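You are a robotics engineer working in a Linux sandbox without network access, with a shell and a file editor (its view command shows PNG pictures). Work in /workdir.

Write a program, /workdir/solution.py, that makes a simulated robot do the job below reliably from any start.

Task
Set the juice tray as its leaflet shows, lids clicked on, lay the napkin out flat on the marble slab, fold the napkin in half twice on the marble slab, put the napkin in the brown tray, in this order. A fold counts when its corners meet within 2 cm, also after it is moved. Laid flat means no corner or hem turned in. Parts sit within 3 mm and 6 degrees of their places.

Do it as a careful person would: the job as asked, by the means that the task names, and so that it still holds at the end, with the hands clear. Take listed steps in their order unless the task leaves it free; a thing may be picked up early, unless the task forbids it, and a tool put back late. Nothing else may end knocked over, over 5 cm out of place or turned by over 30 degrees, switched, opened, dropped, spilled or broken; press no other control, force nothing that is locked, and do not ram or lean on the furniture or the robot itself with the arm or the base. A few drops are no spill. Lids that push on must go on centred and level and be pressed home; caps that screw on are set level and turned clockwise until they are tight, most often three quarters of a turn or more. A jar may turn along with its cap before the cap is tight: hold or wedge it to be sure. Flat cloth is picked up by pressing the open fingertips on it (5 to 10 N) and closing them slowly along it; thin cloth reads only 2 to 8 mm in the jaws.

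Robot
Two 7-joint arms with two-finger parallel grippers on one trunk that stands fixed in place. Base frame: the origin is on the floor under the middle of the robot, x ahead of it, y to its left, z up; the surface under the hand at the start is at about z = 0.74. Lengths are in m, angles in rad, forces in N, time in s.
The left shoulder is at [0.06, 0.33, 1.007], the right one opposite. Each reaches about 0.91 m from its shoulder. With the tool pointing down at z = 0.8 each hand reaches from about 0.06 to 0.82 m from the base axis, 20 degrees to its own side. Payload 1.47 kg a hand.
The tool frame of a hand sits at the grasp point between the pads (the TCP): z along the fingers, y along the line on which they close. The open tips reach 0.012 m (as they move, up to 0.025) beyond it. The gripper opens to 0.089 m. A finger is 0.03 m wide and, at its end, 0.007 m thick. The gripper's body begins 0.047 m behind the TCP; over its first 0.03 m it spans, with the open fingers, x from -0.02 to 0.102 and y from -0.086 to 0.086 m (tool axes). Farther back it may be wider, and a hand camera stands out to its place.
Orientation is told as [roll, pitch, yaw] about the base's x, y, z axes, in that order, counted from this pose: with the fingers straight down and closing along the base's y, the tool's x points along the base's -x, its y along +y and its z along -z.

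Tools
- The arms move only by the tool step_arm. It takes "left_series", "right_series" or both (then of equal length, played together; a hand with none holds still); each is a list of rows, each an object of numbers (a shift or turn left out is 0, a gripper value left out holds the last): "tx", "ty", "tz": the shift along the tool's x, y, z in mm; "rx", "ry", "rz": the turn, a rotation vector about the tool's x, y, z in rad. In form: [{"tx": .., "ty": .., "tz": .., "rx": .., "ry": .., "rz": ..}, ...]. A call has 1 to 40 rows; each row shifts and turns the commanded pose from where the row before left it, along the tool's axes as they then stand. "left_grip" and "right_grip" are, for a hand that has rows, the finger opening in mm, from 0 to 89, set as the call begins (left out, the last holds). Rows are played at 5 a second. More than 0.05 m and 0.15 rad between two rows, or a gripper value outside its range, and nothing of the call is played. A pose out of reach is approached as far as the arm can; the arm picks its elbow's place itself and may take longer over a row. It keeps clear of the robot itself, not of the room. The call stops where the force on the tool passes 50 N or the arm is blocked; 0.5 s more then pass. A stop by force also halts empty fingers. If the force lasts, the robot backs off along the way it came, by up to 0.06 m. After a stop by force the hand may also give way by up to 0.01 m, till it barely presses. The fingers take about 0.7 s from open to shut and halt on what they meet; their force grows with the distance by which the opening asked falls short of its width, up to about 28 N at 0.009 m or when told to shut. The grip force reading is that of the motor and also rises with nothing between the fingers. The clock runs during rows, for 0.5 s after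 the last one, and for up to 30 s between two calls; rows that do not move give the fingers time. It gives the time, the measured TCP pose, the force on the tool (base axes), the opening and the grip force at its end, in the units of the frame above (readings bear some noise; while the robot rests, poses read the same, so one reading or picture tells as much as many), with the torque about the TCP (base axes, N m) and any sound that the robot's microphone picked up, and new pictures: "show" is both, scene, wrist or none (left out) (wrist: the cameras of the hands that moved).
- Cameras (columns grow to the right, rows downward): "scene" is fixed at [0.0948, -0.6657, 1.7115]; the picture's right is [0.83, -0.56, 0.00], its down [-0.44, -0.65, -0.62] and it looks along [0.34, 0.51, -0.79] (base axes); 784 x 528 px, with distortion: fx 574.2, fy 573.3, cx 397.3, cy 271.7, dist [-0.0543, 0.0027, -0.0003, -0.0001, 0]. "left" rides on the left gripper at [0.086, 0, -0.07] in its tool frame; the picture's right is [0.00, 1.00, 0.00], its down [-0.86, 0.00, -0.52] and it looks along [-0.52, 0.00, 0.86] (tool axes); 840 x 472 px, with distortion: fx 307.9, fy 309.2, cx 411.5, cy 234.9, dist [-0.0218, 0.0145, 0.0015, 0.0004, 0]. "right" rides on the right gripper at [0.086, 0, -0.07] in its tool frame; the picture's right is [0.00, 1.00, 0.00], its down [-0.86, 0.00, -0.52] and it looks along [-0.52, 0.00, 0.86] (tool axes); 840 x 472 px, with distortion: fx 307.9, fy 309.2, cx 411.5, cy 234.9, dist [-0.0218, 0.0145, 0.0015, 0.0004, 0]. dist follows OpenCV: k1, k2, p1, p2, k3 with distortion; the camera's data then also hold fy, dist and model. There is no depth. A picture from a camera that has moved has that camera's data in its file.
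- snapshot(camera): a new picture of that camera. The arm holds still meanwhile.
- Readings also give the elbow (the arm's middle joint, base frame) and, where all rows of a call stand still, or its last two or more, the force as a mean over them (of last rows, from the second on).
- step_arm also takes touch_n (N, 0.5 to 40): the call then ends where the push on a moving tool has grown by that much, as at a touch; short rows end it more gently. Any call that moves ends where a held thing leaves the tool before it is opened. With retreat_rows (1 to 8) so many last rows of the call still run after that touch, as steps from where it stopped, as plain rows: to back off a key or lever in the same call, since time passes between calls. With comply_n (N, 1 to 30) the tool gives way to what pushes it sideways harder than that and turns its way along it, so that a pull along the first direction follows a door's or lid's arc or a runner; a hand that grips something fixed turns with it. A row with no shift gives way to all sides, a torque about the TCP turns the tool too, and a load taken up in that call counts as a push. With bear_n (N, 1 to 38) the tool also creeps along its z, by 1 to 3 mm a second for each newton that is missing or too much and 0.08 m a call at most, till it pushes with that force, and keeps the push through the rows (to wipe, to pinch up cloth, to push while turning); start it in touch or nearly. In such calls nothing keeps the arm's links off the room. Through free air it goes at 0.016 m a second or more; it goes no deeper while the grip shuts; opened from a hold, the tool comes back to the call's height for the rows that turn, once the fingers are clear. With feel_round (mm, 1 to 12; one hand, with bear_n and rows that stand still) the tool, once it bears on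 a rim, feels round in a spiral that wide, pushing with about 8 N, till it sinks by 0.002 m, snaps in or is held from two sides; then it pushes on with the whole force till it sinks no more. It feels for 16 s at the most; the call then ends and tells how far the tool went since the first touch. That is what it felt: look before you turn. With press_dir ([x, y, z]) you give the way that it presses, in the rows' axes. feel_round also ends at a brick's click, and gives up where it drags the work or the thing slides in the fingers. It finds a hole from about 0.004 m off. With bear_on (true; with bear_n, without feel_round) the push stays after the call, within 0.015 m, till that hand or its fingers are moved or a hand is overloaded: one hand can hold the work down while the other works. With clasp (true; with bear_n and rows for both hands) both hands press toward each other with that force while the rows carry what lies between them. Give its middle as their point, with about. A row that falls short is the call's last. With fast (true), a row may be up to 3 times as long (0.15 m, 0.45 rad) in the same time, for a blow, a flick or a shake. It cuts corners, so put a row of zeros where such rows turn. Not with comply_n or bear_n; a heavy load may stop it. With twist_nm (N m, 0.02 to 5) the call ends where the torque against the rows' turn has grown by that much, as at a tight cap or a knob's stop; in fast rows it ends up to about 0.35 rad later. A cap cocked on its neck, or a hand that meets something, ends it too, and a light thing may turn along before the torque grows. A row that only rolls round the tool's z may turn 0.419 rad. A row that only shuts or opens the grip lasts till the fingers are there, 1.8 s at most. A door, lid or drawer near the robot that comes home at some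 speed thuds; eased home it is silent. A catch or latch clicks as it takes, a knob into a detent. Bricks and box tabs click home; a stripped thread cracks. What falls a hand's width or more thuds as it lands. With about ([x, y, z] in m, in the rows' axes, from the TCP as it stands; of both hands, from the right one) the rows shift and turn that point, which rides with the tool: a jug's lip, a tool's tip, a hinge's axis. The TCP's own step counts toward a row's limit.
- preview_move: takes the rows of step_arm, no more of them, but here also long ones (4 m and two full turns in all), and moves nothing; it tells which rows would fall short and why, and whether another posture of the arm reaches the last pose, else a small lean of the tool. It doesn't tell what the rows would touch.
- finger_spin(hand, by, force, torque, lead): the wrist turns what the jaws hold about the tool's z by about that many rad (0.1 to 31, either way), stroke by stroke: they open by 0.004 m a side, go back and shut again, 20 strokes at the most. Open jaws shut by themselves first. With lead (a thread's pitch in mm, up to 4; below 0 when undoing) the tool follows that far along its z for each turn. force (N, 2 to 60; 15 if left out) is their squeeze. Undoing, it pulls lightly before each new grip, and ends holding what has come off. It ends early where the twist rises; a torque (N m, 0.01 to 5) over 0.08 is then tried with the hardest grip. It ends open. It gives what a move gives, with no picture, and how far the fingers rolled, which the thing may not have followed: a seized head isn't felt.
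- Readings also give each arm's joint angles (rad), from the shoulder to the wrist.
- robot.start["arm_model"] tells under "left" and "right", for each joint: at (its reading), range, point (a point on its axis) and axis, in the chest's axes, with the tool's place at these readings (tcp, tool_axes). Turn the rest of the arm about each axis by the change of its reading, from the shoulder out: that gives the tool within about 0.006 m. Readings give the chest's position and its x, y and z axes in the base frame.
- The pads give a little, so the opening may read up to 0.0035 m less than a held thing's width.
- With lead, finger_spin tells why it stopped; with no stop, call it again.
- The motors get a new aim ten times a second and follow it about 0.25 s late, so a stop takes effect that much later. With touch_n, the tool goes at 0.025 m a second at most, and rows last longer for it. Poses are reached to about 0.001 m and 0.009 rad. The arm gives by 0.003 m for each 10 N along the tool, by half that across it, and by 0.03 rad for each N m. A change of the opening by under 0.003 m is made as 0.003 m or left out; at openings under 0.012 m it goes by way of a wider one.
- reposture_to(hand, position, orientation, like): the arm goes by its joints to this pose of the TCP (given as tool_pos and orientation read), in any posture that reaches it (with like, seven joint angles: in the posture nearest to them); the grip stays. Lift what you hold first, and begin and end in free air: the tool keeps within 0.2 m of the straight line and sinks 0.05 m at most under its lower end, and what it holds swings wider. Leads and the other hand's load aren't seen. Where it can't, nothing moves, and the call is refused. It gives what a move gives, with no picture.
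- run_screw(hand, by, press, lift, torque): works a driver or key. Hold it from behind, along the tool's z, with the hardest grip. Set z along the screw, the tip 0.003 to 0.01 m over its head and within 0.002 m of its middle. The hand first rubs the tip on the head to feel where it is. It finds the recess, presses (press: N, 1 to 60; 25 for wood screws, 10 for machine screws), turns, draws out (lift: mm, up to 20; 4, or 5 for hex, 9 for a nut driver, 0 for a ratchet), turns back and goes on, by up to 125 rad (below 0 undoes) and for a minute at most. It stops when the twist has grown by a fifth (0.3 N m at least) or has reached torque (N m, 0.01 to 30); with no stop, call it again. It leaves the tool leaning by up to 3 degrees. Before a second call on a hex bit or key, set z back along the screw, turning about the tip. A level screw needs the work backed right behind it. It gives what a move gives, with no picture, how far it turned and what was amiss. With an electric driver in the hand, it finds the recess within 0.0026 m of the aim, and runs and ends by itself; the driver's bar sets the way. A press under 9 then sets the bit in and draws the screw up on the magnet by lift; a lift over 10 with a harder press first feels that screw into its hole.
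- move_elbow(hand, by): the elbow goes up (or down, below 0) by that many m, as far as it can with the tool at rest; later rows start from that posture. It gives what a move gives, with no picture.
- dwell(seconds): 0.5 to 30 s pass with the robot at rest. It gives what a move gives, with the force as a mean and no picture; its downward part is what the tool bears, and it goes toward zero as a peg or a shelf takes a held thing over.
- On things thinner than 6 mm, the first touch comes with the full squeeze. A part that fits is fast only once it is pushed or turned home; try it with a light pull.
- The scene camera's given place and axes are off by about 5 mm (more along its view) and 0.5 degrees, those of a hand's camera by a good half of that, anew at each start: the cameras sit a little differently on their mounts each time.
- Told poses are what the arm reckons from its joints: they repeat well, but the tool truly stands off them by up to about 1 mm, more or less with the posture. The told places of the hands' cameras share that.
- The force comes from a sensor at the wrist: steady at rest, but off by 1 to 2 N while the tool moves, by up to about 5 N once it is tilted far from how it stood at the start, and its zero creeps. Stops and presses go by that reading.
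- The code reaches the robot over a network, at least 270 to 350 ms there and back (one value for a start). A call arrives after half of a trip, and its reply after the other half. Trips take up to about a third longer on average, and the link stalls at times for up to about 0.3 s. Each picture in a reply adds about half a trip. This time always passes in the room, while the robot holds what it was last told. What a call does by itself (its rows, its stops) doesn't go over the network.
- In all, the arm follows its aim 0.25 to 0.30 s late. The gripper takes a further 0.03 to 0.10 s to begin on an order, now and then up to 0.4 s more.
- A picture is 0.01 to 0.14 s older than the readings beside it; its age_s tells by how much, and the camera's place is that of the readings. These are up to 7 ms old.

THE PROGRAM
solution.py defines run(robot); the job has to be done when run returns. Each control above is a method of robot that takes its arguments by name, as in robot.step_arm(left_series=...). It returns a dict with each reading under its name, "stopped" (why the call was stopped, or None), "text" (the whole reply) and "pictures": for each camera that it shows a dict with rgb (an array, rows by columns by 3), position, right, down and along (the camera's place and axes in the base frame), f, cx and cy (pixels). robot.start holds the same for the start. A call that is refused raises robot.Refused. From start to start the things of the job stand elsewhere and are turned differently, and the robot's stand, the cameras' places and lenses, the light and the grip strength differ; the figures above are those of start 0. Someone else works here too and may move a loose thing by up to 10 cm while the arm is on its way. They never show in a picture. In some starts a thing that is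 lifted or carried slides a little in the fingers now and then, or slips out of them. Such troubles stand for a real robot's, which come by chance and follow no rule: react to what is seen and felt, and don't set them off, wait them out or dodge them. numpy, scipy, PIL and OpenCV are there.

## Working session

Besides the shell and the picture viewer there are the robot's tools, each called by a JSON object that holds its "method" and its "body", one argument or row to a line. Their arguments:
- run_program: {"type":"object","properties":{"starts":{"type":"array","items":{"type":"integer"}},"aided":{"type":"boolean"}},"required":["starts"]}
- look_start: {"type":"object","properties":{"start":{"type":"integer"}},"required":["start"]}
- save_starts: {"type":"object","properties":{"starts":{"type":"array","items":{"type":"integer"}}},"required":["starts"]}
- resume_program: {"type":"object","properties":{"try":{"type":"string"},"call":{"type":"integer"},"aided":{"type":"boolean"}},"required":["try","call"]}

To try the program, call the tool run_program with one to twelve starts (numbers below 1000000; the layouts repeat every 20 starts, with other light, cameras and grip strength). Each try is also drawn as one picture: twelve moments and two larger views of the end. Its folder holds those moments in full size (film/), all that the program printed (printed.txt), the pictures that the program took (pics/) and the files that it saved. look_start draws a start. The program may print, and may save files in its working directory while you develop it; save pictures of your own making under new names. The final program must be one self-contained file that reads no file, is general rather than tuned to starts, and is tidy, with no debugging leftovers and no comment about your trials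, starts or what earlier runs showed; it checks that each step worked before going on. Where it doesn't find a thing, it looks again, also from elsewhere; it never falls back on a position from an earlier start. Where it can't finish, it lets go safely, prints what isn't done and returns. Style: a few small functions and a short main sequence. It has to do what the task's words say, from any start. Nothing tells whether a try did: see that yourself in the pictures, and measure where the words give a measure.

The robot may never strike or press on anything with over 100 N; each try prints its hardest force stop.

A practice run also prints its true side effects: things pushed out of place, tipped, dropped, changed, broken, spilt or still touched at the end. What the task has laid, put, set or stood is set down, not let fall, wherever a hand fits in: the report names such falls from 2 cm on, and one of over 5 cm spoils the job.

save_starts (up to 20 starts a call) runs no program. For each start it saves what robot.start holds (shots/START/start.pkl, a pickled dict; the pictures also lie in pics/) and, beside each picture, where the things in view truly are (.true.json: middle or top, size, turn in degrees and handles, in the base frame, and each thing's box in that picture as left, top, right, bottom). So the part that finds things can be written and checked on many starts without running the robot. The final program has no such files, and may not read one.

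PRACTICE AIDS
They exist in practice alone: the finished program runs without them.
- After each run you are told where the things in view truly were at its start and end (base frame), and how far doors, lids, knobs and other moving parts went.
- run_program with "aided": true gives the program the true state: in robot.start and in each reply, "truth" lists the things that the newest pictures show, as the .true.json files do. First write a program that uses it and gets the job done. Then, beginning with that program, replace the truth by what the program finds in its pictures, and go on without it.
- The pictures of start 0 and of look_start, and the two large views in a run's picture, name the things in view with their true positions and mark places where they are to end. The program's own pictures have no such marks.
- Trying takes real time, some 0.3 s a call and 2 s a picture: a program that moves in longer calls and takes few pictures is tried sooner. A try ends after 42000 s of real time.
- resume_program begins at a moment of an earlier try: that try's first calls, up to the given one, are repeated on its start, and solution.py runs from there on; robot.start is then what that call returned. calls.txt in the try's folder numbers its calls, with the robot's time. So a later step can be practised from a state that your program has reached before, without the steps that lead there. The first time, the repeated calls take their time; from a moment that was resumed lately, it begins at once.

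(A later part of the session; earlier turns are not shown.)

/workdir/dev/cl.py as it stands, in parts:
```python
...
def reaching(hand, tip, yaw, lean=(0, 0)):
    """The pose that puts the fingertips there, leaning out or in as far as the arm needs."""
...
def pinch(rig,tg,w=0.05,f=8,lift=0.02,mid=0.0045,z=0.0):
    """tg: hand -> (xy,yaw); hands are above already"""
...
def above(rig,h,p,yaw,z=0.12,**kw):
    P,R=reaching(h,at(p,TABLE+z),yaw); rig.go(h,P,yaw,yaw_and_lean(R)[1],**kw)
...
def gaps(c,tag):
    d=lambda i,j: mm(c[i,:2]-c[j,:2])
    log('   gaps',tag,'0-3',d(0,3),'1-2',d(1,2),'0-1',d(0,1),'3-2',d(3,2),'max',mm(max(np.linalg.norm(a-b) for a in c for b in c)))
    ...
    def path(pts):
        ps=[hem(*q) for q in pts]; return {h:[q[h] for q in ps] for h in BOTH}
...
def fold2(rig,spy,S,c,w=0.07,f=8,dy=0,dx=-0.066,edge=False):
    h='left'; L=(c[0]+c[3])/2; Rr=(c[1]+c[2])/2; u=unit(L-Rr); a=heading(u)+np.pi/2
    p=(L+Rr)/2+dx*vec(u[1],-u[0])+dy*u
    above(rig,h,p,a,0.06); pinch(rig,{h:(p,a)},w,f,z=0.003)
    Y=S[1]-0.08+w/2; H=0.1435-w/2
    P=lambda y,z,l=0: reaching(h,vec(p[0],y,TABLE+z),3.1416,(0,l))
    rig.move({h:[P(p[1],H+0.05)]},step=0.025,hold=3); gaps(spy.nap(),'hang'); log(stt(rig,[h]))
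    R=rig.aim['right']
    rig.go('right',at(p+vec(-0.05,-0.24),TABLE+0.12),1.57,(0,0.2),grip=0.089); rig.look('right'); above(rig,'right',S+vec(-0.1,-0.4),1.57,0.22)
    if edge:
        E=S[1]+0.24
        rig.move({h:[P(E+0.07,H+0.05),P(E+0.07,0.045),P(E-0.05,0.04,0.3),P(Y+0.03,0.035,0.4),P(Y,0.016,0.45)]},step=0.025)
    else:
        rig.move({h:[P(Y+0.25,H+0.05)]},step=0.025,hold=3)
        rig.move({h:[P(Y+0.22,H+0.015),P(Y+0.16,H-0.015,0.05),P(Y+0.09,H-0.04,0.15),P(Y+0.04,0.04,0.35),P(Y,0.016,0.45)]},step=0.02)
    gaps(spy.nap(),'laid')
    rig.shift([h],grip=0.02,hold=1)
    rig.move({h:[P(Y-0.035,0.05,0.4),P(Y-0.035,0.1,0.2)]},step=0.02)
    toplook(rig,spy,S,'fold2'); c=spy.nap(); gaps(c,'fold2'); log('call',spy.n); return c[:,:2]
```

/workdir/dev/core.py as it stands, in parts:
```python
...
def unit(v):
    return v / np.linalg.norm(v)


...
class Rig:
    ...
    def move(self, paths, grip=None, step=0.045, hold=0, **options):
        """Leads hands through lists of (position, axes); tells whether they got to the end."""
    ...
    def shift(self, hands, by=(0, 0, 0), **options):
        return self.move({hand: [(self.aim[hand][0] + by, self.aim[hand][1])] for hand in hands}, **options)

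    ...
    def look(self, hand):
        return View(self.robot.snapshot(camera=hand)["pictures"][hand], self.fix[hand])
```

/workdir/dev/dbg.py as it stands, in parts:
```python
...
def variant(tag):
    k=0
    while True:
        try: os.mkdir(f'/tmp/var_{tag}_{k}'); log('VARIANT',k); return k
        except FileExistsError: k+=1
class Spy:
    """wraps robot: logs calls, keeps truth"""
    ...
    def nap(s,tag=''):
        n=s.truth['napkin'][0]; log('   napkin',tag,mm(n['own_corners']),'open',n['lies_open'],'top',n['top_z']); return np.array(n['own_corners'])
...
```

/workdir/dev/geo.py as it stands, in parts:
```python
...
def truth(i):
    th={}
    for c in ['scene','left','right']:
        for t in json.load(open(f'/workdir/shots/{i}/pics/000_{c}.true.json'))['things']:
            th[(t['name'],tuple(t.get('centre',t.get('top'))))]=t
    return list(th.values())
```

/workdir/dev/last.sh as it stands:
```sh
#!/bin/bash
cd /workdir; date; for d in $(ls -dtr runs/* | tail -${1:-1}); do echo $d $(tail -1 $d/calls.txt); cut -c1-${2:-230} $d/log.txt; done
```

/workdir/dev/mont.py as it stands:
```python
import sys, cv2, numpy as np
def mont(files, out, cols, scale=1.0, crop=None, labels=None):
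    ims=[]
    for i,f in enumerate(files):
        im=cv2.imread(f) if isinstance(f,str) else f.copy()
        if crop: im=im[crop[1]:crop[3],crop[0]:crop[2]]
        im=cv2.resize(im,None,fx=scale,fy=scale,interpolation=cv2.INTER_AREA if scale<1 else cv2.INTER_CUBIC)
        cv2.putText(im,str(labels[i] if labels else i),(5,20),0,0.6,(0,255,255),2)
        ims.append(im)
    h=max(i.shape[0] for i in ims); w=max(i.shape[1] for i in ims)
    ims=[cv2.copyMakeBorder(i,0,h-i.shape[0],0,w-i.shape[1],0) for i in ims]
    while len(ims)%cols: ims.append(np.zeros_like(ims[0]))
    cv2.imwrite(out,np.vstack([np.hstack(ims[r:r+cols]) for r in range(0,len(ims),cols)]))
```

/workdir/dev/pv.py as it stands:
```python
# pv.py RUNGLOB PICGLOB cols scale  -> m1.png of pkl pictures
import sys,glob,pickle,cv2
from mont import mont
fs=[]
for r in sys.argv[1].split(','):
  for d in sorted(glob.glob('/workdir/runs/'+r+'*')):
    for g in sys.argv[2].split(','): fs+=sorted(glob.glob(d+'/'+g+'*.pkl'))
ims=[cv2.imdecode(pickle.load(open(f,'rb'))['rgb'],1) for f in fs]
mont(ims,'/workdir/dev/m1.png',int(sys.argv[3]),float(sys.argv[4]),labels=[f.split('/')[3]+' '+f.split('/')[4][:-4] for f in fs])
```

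View /workdir/dev/m1.png

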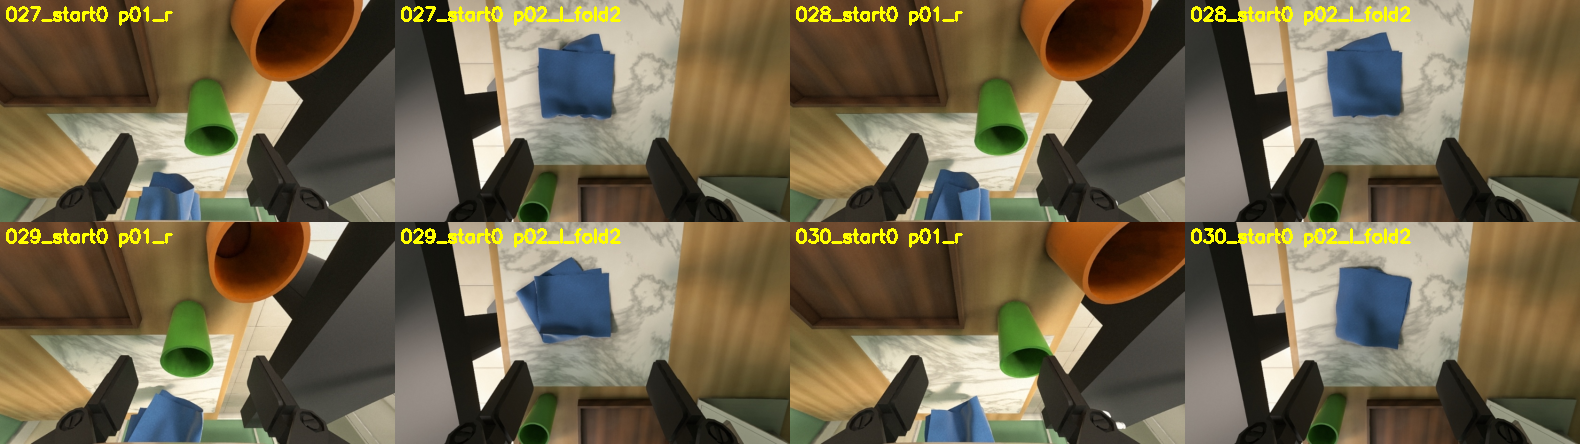

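```bash
cd /workdir
python - <<'E'
s=open('/workdir/dev/cl.py').read()
s=s.replace("""    R=rig.aim['right']
    rig.go('right',at(p+vec(-0.05,-0.24),TABLE+0.12),1.57,(0,0.2),grip=0.089); rig.look('right'); above(rig,'right',S+vec(-0.1,-0.4),1.57,0.22)
""","")
s+='''
def transfer(rig,spy,S,c,mode,w=0.055,f=8,IN=0.042):
    h='left'; T=S+vec(0.08,-0.31); C=c.mean(0); F=TABLE+0.006
    if mode=='corner':
        d=unit(vec(1,1)); p=C-IN*d; a=2.356
        above(rig,h,p,a,0.06); pinch(rig,{h:(p,a)},w,f,z=0.005)
        H=0.193-IN-w/2+0.005
        P=lambda s,z,l=0: reaching(h,at(T+s*d,F+z),a,l*-d)
        rig.move({h:[reaching(h,at(p,TABLE+H+0.05),a),P(-0.11,H+0.04)]},step=0.025,hold=3); gaps(spy.nap(),'hang')
        e=0.097-IN
        rig.move({h:[P(-0.1,H+0.005),P(-0.06,H-0.02),P(-0.02,H-0.05),P(e,0.03)]},step=0.02); gaps(spy.nap(),'laid')
        rig.shift([h],at(0.02*d,0),grip=0.05,step=0.01)
    else:
        p=C+{'centre':vec(-0.068,-0.068),'side':vec(-0.03,-0.068)}[mode]; a=3.1416
        above(rig,h,p,a,0.06); pinch(rig,{h:(p,a)},w,f,z=0.005)
        q=T+p-C+0.068
        rig.move({h:[reaching(h,at(p,TABLE+0.14),a),reaching(h,at(q+vec(-0.06*(mode=='side'),0),TABLE+0.14),a)]},step=0.025,hold=3); gaps(spy.nap(),'hang')
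        rig.move({h:[reaching(h,at(q+vec(-0.05*(mode=='side'),0),F+0.09),a),reaching(h,at(q,F+0.015),a)]},step=0.015)
        rig.shift([h],grip=0.06,hold=2)
    rig.shift([h],(0,0,0.08))
    rig.go(h,at(T+vec(-0.08,0.05),TABLE+0.18),4.71,(0.2,0),grip=0.089); rig.look(h); gaps(spy.nap(),'tray')
'''
open('/workdir/dev/cl.py','w').write(s)
E
cat > solution.py <<'E'
import sys; sys.path.insert(0,'/workdir/dev')
from cl import *
def run(robot):
    spy=Spy(robot,False); rig=Rig(spy)
    S=np.array(spy.truth['marble slab'][0]['top'])[:2]; c=spy.nap()[:,:2]
    k=variant('a31')
    if k<2:
        c=fold2(rig,spy,S,c,**[{'dx':-0.025},{'dx':-0.03,'w':0.055}][k])
        transfer(rig,spy,S,c,['corner','centre'][k])
    else: transfer(rig,spy,S,c,'side')
E
```

```text
(no output)
```

{"method": "resume_program", "body": {
  "try": "026_start0",
  "call": 54,
  "aided": true
}}

```text
start 0: the program ran to its end; ended at 194 s after 27 calls; force stops 0; side effects: none; picture: runs/031_start0/film.png
truly, at the start (base frame, m): white spice shaker middle [0.586, -0.488, 0.767], turned -118.0 degrees; green juice cup middle [0.37, -0.088, 0.782], turned 124.0 degrees; steel straw middle [0.481, -0.467, 0.82], turned -89.0 degrees; orange juice cup middle [0.328, -0.184, 0.782], turned -84.0 degrees; steel straw middle [0.525, -0.466, 0.82], turned -89.0 degrees; green cup lid middle [0.36, -0.432, 0.754], turned -97.0 degrees; orange cup lid middle [0.386, -0.344, 0.754], turned 5.0 degrees; napkin middle [0.685, 0.177, 0.759], its own corners [[0.785, 0.207, 0.744], [0.773, 0.114, 0.741], [0.644, 0.035, 0.741], [0.612, 0.262, 0.741]], 40% lying open; marble slab top [0.465, 0.125, 0.74], turned -90.0 degrees; brown tray top [0.545, -0.185, 0.746], turned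 -90.0 degrees; clear shot beaker middle [0.355, -0.607, 0.767], turned -90.0 degrees; clear juicing bowl middle [0.38, -0.75, 0.767], turned -90.0 degrees; black pulp beaker middle [0.355, -0.522, 0.767], turned -90.0 degrees; orange shaft seal middle [0.455, -0.635, 0.746], turned -90.0 degrees; green froth sieve middle [0.44, -0.555, 0.752], turned -90.0 degrees; white wiper cage middle [0.37, -0.905, 0.771], turned -70.0 degrees
truly, at the end (base frame, m): white spice shaker middle [0.586, -0.488, 0.767], turned -118.0 degrees; green juice cup middle [0.37, -0.088, 0.782], turned 124.0 degrees; steel straw middle [0.481, -0.467, 0.82], turned -89.0 degrees; orange juice cup middle [0.328, -0.184, 0.782], turned -84.0 degrees; steel straw middle [0.525, -0.466, 0.82], turned -89.0 degrees; green cup lid middle [0.36, -0.432, 0.754], turned -97.0 degrees; orange cup lid middle [0.386, -0.344, 0.754], turned 5.0 degrees; napkin middle [0.461, -0.034, 0.753], its own corners [[0.51, -0.013, 0.75], [0.539, -0.002, 0.741], [0.561, 0.008, 0.741], [0.507, -0.002, 0.753]], 28% lying open; marble slab top [0.465, 0.125, 0.74], turned -90.0 degrees; brown tray top [0.545, -0.185, 0.746], turned -90.0 degrees; brown tray middle [0.545, -0.24, 0.751], turned -90.0 degrees; black pulp beaker middle [0.355, -0.522, 0.767], turned -90.0 degrees; steel straw holder middle [0.503, -0.467, 0.762], turned -89.0 degrees; green froth sieve middle [0.44, -0.555, 0.752], turned -90.0 degrees; green pusher middle [0.52, -0.56, 0.781], turned -90.0 degrees; leaflet middle [0.806, -0.286, 0.873], turned -89.0 degrees
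```

{"method": "resume_program", "body": {
  "try": "026_start0",
  "call": 54,
  "aided": true
}}

```text
start 0: the program ran to its end; ended at 190 s after 27 calls; force stops 0; side effects: none; picture: runs/032_start0/film.png
truly, at the start (base frame, m): white spice shaker middle [0.586, -0.488, 0.767], turned -118.0 degrees; green juice cup middle [0.37, -0.088, 0.782], turned 124.0 degrees; steel straw middle [0.481, -0.467, 0.82], turned -89.0 degrees; orange juice cup middle [0.328, -0.184, 0.782], turned -84.0 degrees; steel straw middle [0.525, -0.466, 0.82], turned -89.0 degrees; green cup lid middle [0.36, -0.432, 0.754], turned -97.0 degrees; orange cup lid middle [0.386, -0.344, 0.754], turned 5.0 degrees; napkin middle [0.685, 0.177, 0.759], its own corners [[0.785, 0.207, 0.744], [0.773, 0.114, 0.741], [0.644, 0.035, 0.741], [0.612, 0.262, 0.741]], 40% lying open; marble slab top [0.465, 0.125, 0.74], turned -90.0 degrees; brown tray top [0.545, -0.185, 0.746], turned -90.0 degrees; clear shot beaker middle [0.355, -0.607, 0.767], turned -90.0 degrees; clear juicing bowl middle [0.38, -0.75, 0.767], turned -90.0 degrees; black pulp beaker middle [0.355, -0.522, 0.767], turned -90.0 degrees; orange shaft seal middle [0.455, -0.635, 0.746], turned -90.0 degrees; green froth sieve middle [0.44, -0.555, 0.752], turned -90.0 degrees; white wiper cage middle [0.37, -0.905, 0.771], turned -70.0 degrees
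truly, at the end (base frame, m): white spice shaker middle [0.586, -0.488, 0.767], turned -118.0 degrees; green juice cup middle [0.37, -0.088, 0.782], turned 124.0 degrees; steel straw middle [0.481, -0.467, 0.82], turned -89.0 degrees; orange juice cup middle [0.328, -0.184, 0.782], turned -84.0 degrees; steel straw middle [0.525, -0.466, 0.82], turned -89.0 degrees; green cup lid middle [0.36, -0.432, 0.754], turned -97.0 degrees; orange cup lid middle [0.386, -0.344, 0.754], turned 5.0 degrees; napkin middle [0.499, -0.052, 0.757], its own corners [[0.556, -0.036, 0.743], [0.572, -0.013, 0.741], [0.567, -0.008, 0.744], [0.542, -0.069, 0.744]], 19% lying open; marble slab top [0.465, 0.125, 0.74], turned -90.0 degrees; brown tray top [0.545, -0.185, 0.746], turned -90.0 degrees; brown tray middle [0.545, -0.24, 0.751], turned -90.0 degrees; black pulp beaker middle [0.355, -0.522, 0.767], turned -90.0 degrees; steel straw holder middle [0.503, -0.467, 0.762], turned -89.0 degrees; green froth sieve middle [0.44, -0.555, 0.752], turned -90.0 degrees; green pusher middle [0.52, -0.56, 0.781], turned -90.0 degrees; leaflet middle [0.806, -0.286, 0.873], turned -89.0 degrees
```

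{"method": "resume_program", "body": {
  "try": "030_start0",
  "call": 70,
  "aided": true
}}

```text
start 0: the program ran to its end; ended at 195 s after 16 calls; force stops 0; side effects: none; picture: runs/033_start0/film.png
truly, at the start (base frame, m): white spice shaker middle [0.586, -0.488, 0.767], turned -118.0 degrees; green juice cup middle [0.37, -0.088, 0.782], turned 124.0 degrees; steel straw middle [0.481, -0.467, 0.82], turned -89.0 degrees; orange juice cup middle [0.328, -0.184, 0.782], turned -84.0 degrees; steel straw middle [0.525, -0.466, 0.82], turned -89.0 degrees; green cup lid middle [0.36, -0.432, 0.754], turned -97.0 degrees; orange cup lid middle [0.386, -0.344, 0.754], turned 5.0 degrees; napkin middle [0.685, 0.177, 0.759], its own corners [[0.785, 0.207, 0.744], [0.773, 0.114, 0.741], [0.644, 0.035, 0.741], [0.612, 0.262, 0.741]], 40% lying open; marble slab top [0.465, 0.125, 0.74], turned -90.0 degrees; brown tray top [0.545, -0.185, 0.746], turned -90.0 degrees; clear shot beaker middle [0.355, -0.607, 0.767], turned -90.0 degrees; clear juicing bowl middle [0.38, -0.75, 0.767], turned -90.0 degrees; black pulp beaker middle [0.355, -0.522, 0.767], turned -90.0 degrees; orange shaft seal middle [0.455, -0.635, 0.746], turned -90.0 degrees; green froth sieve middle [0.44, -0.555, 0.752], turned -90.0 degrees; white wiper cage middle [0.37, -0.905, 0.771], turned -70.0 degrees
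truly, at the end (base frame, m): white spice shaker middle [0.586, -0.488, 0.767], turned -118.0 degrees; green juice cup middle [0.37, -0.088, 0.782], turned 124.0 degrees; steel straw middle [0.481, -0.467, 0.82], turned -89.0 degrees; orange juice cup middle [0.328, -0.184, 0.782], turned -84.0 degrees; steel straw middle [0.525, -0.466, 0.82], turned -89.0 degrees; green cup lid middle [0.36, -0.432, 0.754], turned -97.0 degrees; orange cup lid middle [0.386, -0.344, 0.754], turned 5.0 degrees; napkin middle [0.483, -0.013, 0.75], its own corners [[0.568, 0.01, 0.741], [0.522, 0.047, 0.741], [0.529, 0.066, 0.741], [0.522, 0.075, 0.742]], 26% lying open; marble slab top [0.465, 0.125, 0.74], turned -90.0 degrees; brown tray top [0.545, -0.185, 0.746], turned -90.0 degrees; brown tray middle [0.545, -0.24, 0.751], turned -90.0 degrees; black pulp beaker middle [0.355, -0.522, 0.767], turned -90.0 degrees; steel straw holder middle [0.503, -0.467, 0.762], turned -89.0 degrees; green froth sieve middle [0.44, -0.555, 0.752], turned -90.0 degrees; green pusher middle [0.52, -0.56, 0.781], turned -90.0 degrees; leaflet middle [0.806, -0.286, 0.873], turned -89.0 degrees
```

```bash
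cd /workdir && dev/last.sh 3 330 | grep -v "napkin "; cd dev; python pv.py 031,032,033 p 2 0.7
```

```text
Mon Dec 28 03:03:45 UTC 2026
runs/031_start0 81 194.1 s snapshot
VARIANT 0
[8] pinch 0.07 8 l:w70.7,g2,z761,F7.9 t138.1 | l:w4.1,g5,z768,F8.0 t142.1 | l:w4.1,g4,z768,F7.9 t148.2 | l:w7.6,g0,z768,F4.0 t149.8 | l:w3.2,g27,z768,F3.5 t151.2 | l:w3.2,g28,z786,F-0.3 t152.5
   gaps hang 0-3 [7,5] 1-2 [-29,-48] 0-1 [6,65] 3-2 [-30,12] max 66
l:w3.2,g28,z923,F0.0 t155.2
   gaps laid 0-3 [6,-1] 1-2 [-5,-18] 0-1 [-14,24] 3-2 [-25,7] max 32
   gaps fold2 0-3 [5,-1] 1-2 [-5,-18] 0-1 [-15,23] 3-2 [-25,6] max 32
call 15
[21] pinch 0.055 8 l:w55.6,g2,z765,F8.5 t177.8 | l:w5.9,g6,z769,F7.7 t181.2 | l:w4.3,g28,z769,F8.2 t182.7 | l:w4.1,g28,z785,F-0.2 t184.0
[22] t=188  |l [480,-61,943] F[0.3, 0.3, 0.1] w4.1 g28  {'left hand out of reach, approached as far as the arm can': 'row 16 (row 16: joint 6 at its end (1 is at the shoulder); short by 0.009 m and 0.0 rad)'} W407
   gaps hang 0-3 [1,-9] 1-2 [-14,2] 0-1 [-4,-16] 3-2 [-19,-5] max 44
[23] t=190  |l [479,-63,944] F[-0.1, 0.2, -0.3] w4.1 g28  {'left hand out of reach, approached as far as the arm can': 'row 1 (row 1: joint 6 at its end (1 is at the shoulder); short by 0.017 m and 0.0 rad)'} W417
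   gaps laid 0-3 [2,-9] 1-2 [-14,3] 0-1 [-3,-17] 3-2 [-19,-5] max 44
[25] t=192  |l [493,-49,946] F[-0.2, 0.0, 0.1] w49.7 g0  {'left hand out of reach, approached as far as the arm can': 'row 1 (row 1: joint 6 at its end (1 is at the shoulder); short by 0.038 m and 0.0 rad)'} W428
[26] t=194  |l [487,-65,941] F[-0.3, 0.4, 0.0] w88.8 g0  {'left hand out of reach, approached as far as the arm can': 'row 5 (row 5: joint 6 at its end (1 is at the shoulder); short by 0.006 m and 0.122 rad)'} W432
   gaps tray 0-3 [3,-11] 1-2 [-22,-10] 0-1 [-29,-11] 3-2 [-54,-10] max 56
runs/032_start0 81 190.2 s snapshot
VARIANT 1
[6] pinch 0.055 8 l:w55.6,g2,z764,F8.9 t138.0 | l:w4.9,g2,z768,F8.5 t140.6 | l:w2.4,g28,z768,F6.6 t142.1 | l:w2.4,g28,z784,F-0.1 t143.3
   gaps hang 0-3 [28,18] 1-2 [12,3] 0-1 [8,28] 3-2 [-8,13] max 37
l:w2.4,g28,z932,F0.0 t146.0
   gaps laid 0-3 [3,6] 1-2 [12,-18] 0-1 [-5,31] 3-2 [4,7] max 31
   gaps fold2 0-3 [2,4] 1-2 [12,-18] 0-1 [-6,30] 3-2 [4,8] max 31
call 13
[21] pinch 0.055 8 l:w55.9,g1,z765,F9.8 t167.4 | l:w4.1,g5,z768,F8.2 t170.0 | l:w4.1,g5,z768,F8.1 t176.1 | l:w7.6,g0,z769,F2.9 t177.5 | l:w2.7,g21,z768,F4.3 t179.0 | l:w2.7,g20,z787,F0.2 t180.2
[22] t=184  |l [500,-46,905] F[0.0, 0.5, 0.0] w2.7 g21  {'left hand out of reach, approached as far as the arm can': 'row 13 (row 13: joint 6 at its end (1 is at the shoulder); short by 0.025 m and 0.0 rad)'} W462
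   gaps hang 0-3 [11,10] 1-2 [5,-7] 0-1 [-1,-17] 3-2 [-7,-34] max 86
[23] t=185  |l [500,-48,905] F[-0.2, 0.1, -0.1] w2.7 g20  {'left hand out of reach, approached as far as the arm can': 'row 1 (row 1: joint 6 at its end (1 is at the shoulder); short by 0.011 m and 0.0 rad)'} W471
[25] t=188  |l [500,-47,914] F[-0.1, 0.2, 0.4] w59.7 g0  {'left hand out of reach, approached as far as the arm can': 'row 1 (row 1: joint 6 at its end (1 is at the shoulder); short by 0.03 m and 0.0 rad)'} W485
[26] t=190  |l [492,-64,917] F[-0.3, 0.1, 0.1] w88.8 g0  {'left hand out of reach, approached as far as the arm can': 'row 3 (row 3: joint 6 at its end (1 is at the shoulder); short by 0.005 m and 0.07 rad)'} W487
   gaps tray 0-3 [14,33] 1-2 [5,-5] 0-1 [-16,-23] 3-2 [-25,-61] max 66
runs/033_start0 86 194.9 s snapshot
VARIANT 2
[10] pinch 0.055 8 l:w55.1,g2,z766,F8.6 t175.0 | l:w11.1,g22,z770,F8.3 t177.6 | l:w11.1,g22,z770,F8.3 t178.9 | l:w14.3,g4,z770,F2.9 t180.3 | l:w9.7,g27,z770,F3.3 t181.8 | l:w14.9,g3,z770,F3.1 t183.2 | l:w10.0,g26,z769,F4.6 t184.7 | l:w9.7,g25,z788,F-0.3 t185.9
[11] t=189  |l [505,-17,905] F[-0.3, 0.6, 0.0] w9.7 g25  {'left hand out of reach, approached as far as the arm can': 'row 11 (row 11: joint 6 at its end (1 is at the shoulder); short by 0.023 m and 0.0 rad)'} W199
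   gaps hang 0-3 [40,-76] 1-2 [-8,-19] 0-1 [42,-51] 3-2 [-6,6] max 152
[12] t=190  |l [505,-19,905] F[-0.5, 0.5, 0.0] w9.7 g25  {'left hand out of reach, approached as far as the arm can': 'row 1 (row 1: joint 6 at its end (1 is at the shoulder); short by 0.013 m and 0.0 rad)'} W206
[14] t=193  |l [504,-19,911] F[0.0, 0.1, 0.1] w59.7 g0  {'left hand out of reach, approached as far as the arm can': 'row 1 (row 1: joint 6 at its end (1 is at the shoulder); short by 0.034 m and 0.0 rad)'} W220
[15] t=195  |l [493,-47,914] F[-0.2, 0.5, 0.0] w88.3 g0  {'left hand out of reach, approached as far as the arm can': 'row 4 (row 4: joint 6 at its end (1 is at the shoulder); short by 0.011 m and 0.14 rad)'} W224
   gaps tray 0-3 [46,-65] 1-2 [-7,-19] 0-1 [46,-37] 3-2 [-7,9] max 80
```

View /workdir/dev/m1.png

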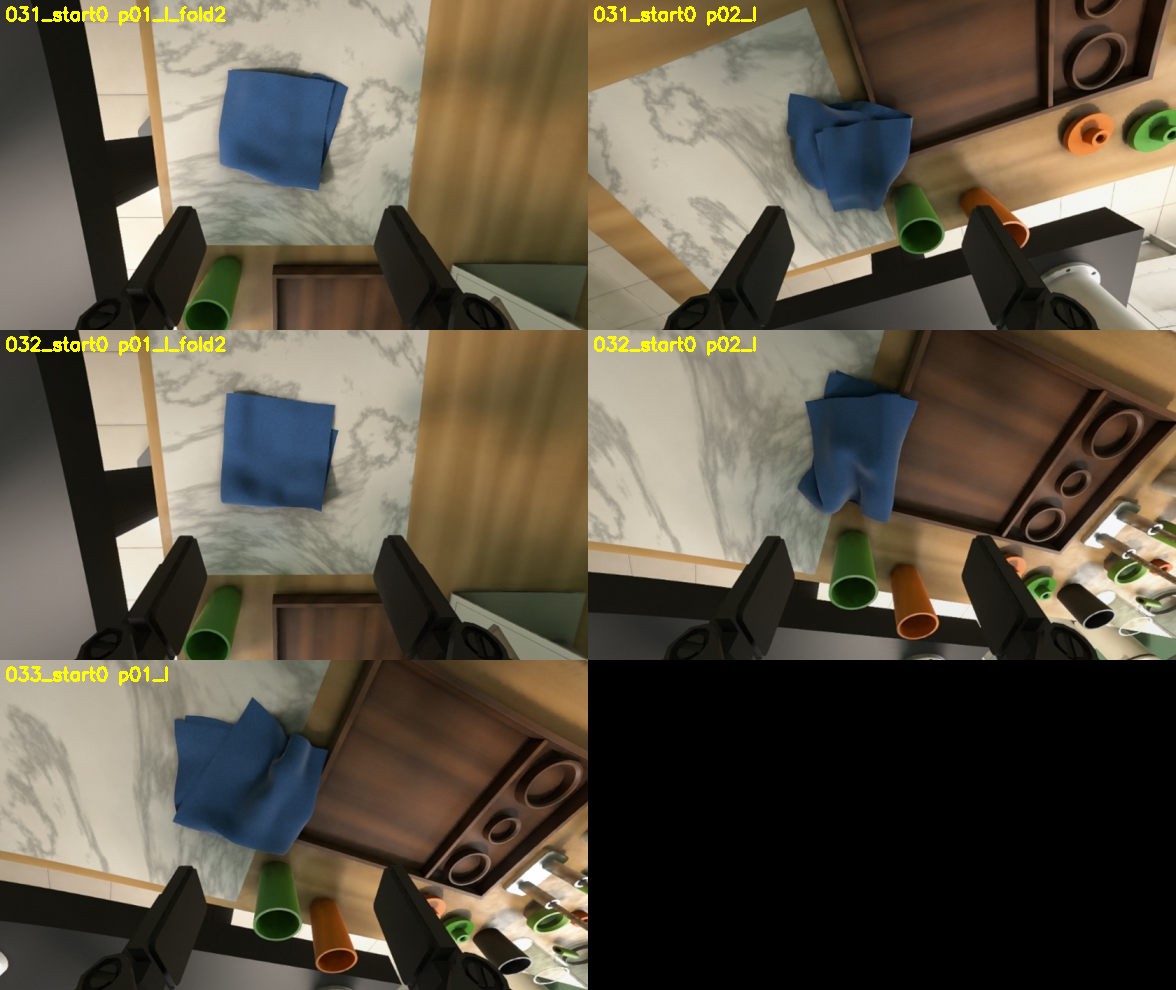

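```bash
cd /workdir; ls dev runs | head -100; nproc; free -g
```

```text
dev:
__pycache__
calib.py
cl.py
core.py
dbg.py
geo.py
kin.py
last.sh
layouts.py
lib.py
m1.png
m2.png
mont.py
orth.py
pics.py
pv.py
tcal.py

runs:
002_start0
003_start7
004_start2
004_start7
005_start7
006_start7
007_start7
008_start7
009_start7
010_start7
011_start7
012_start7
013_start7
014_start0
014_start14
014_start15
014_start3
015_start0
015_start14
015_start15
015_start8
016_start7
017_start7
018_start7
019_start7
020_start7
021_start7
022_start7
023_start0
023_start15
023_start8
024_start0
025_start8
026_start0
027_start0
028_start0
029_start0
030_start0
031_start0
032_start0
033_start0
2
               total        used        free      shared  buff/cache   available
Mem:               3           0           3           0           0           3
Swap:              0           0           0
```

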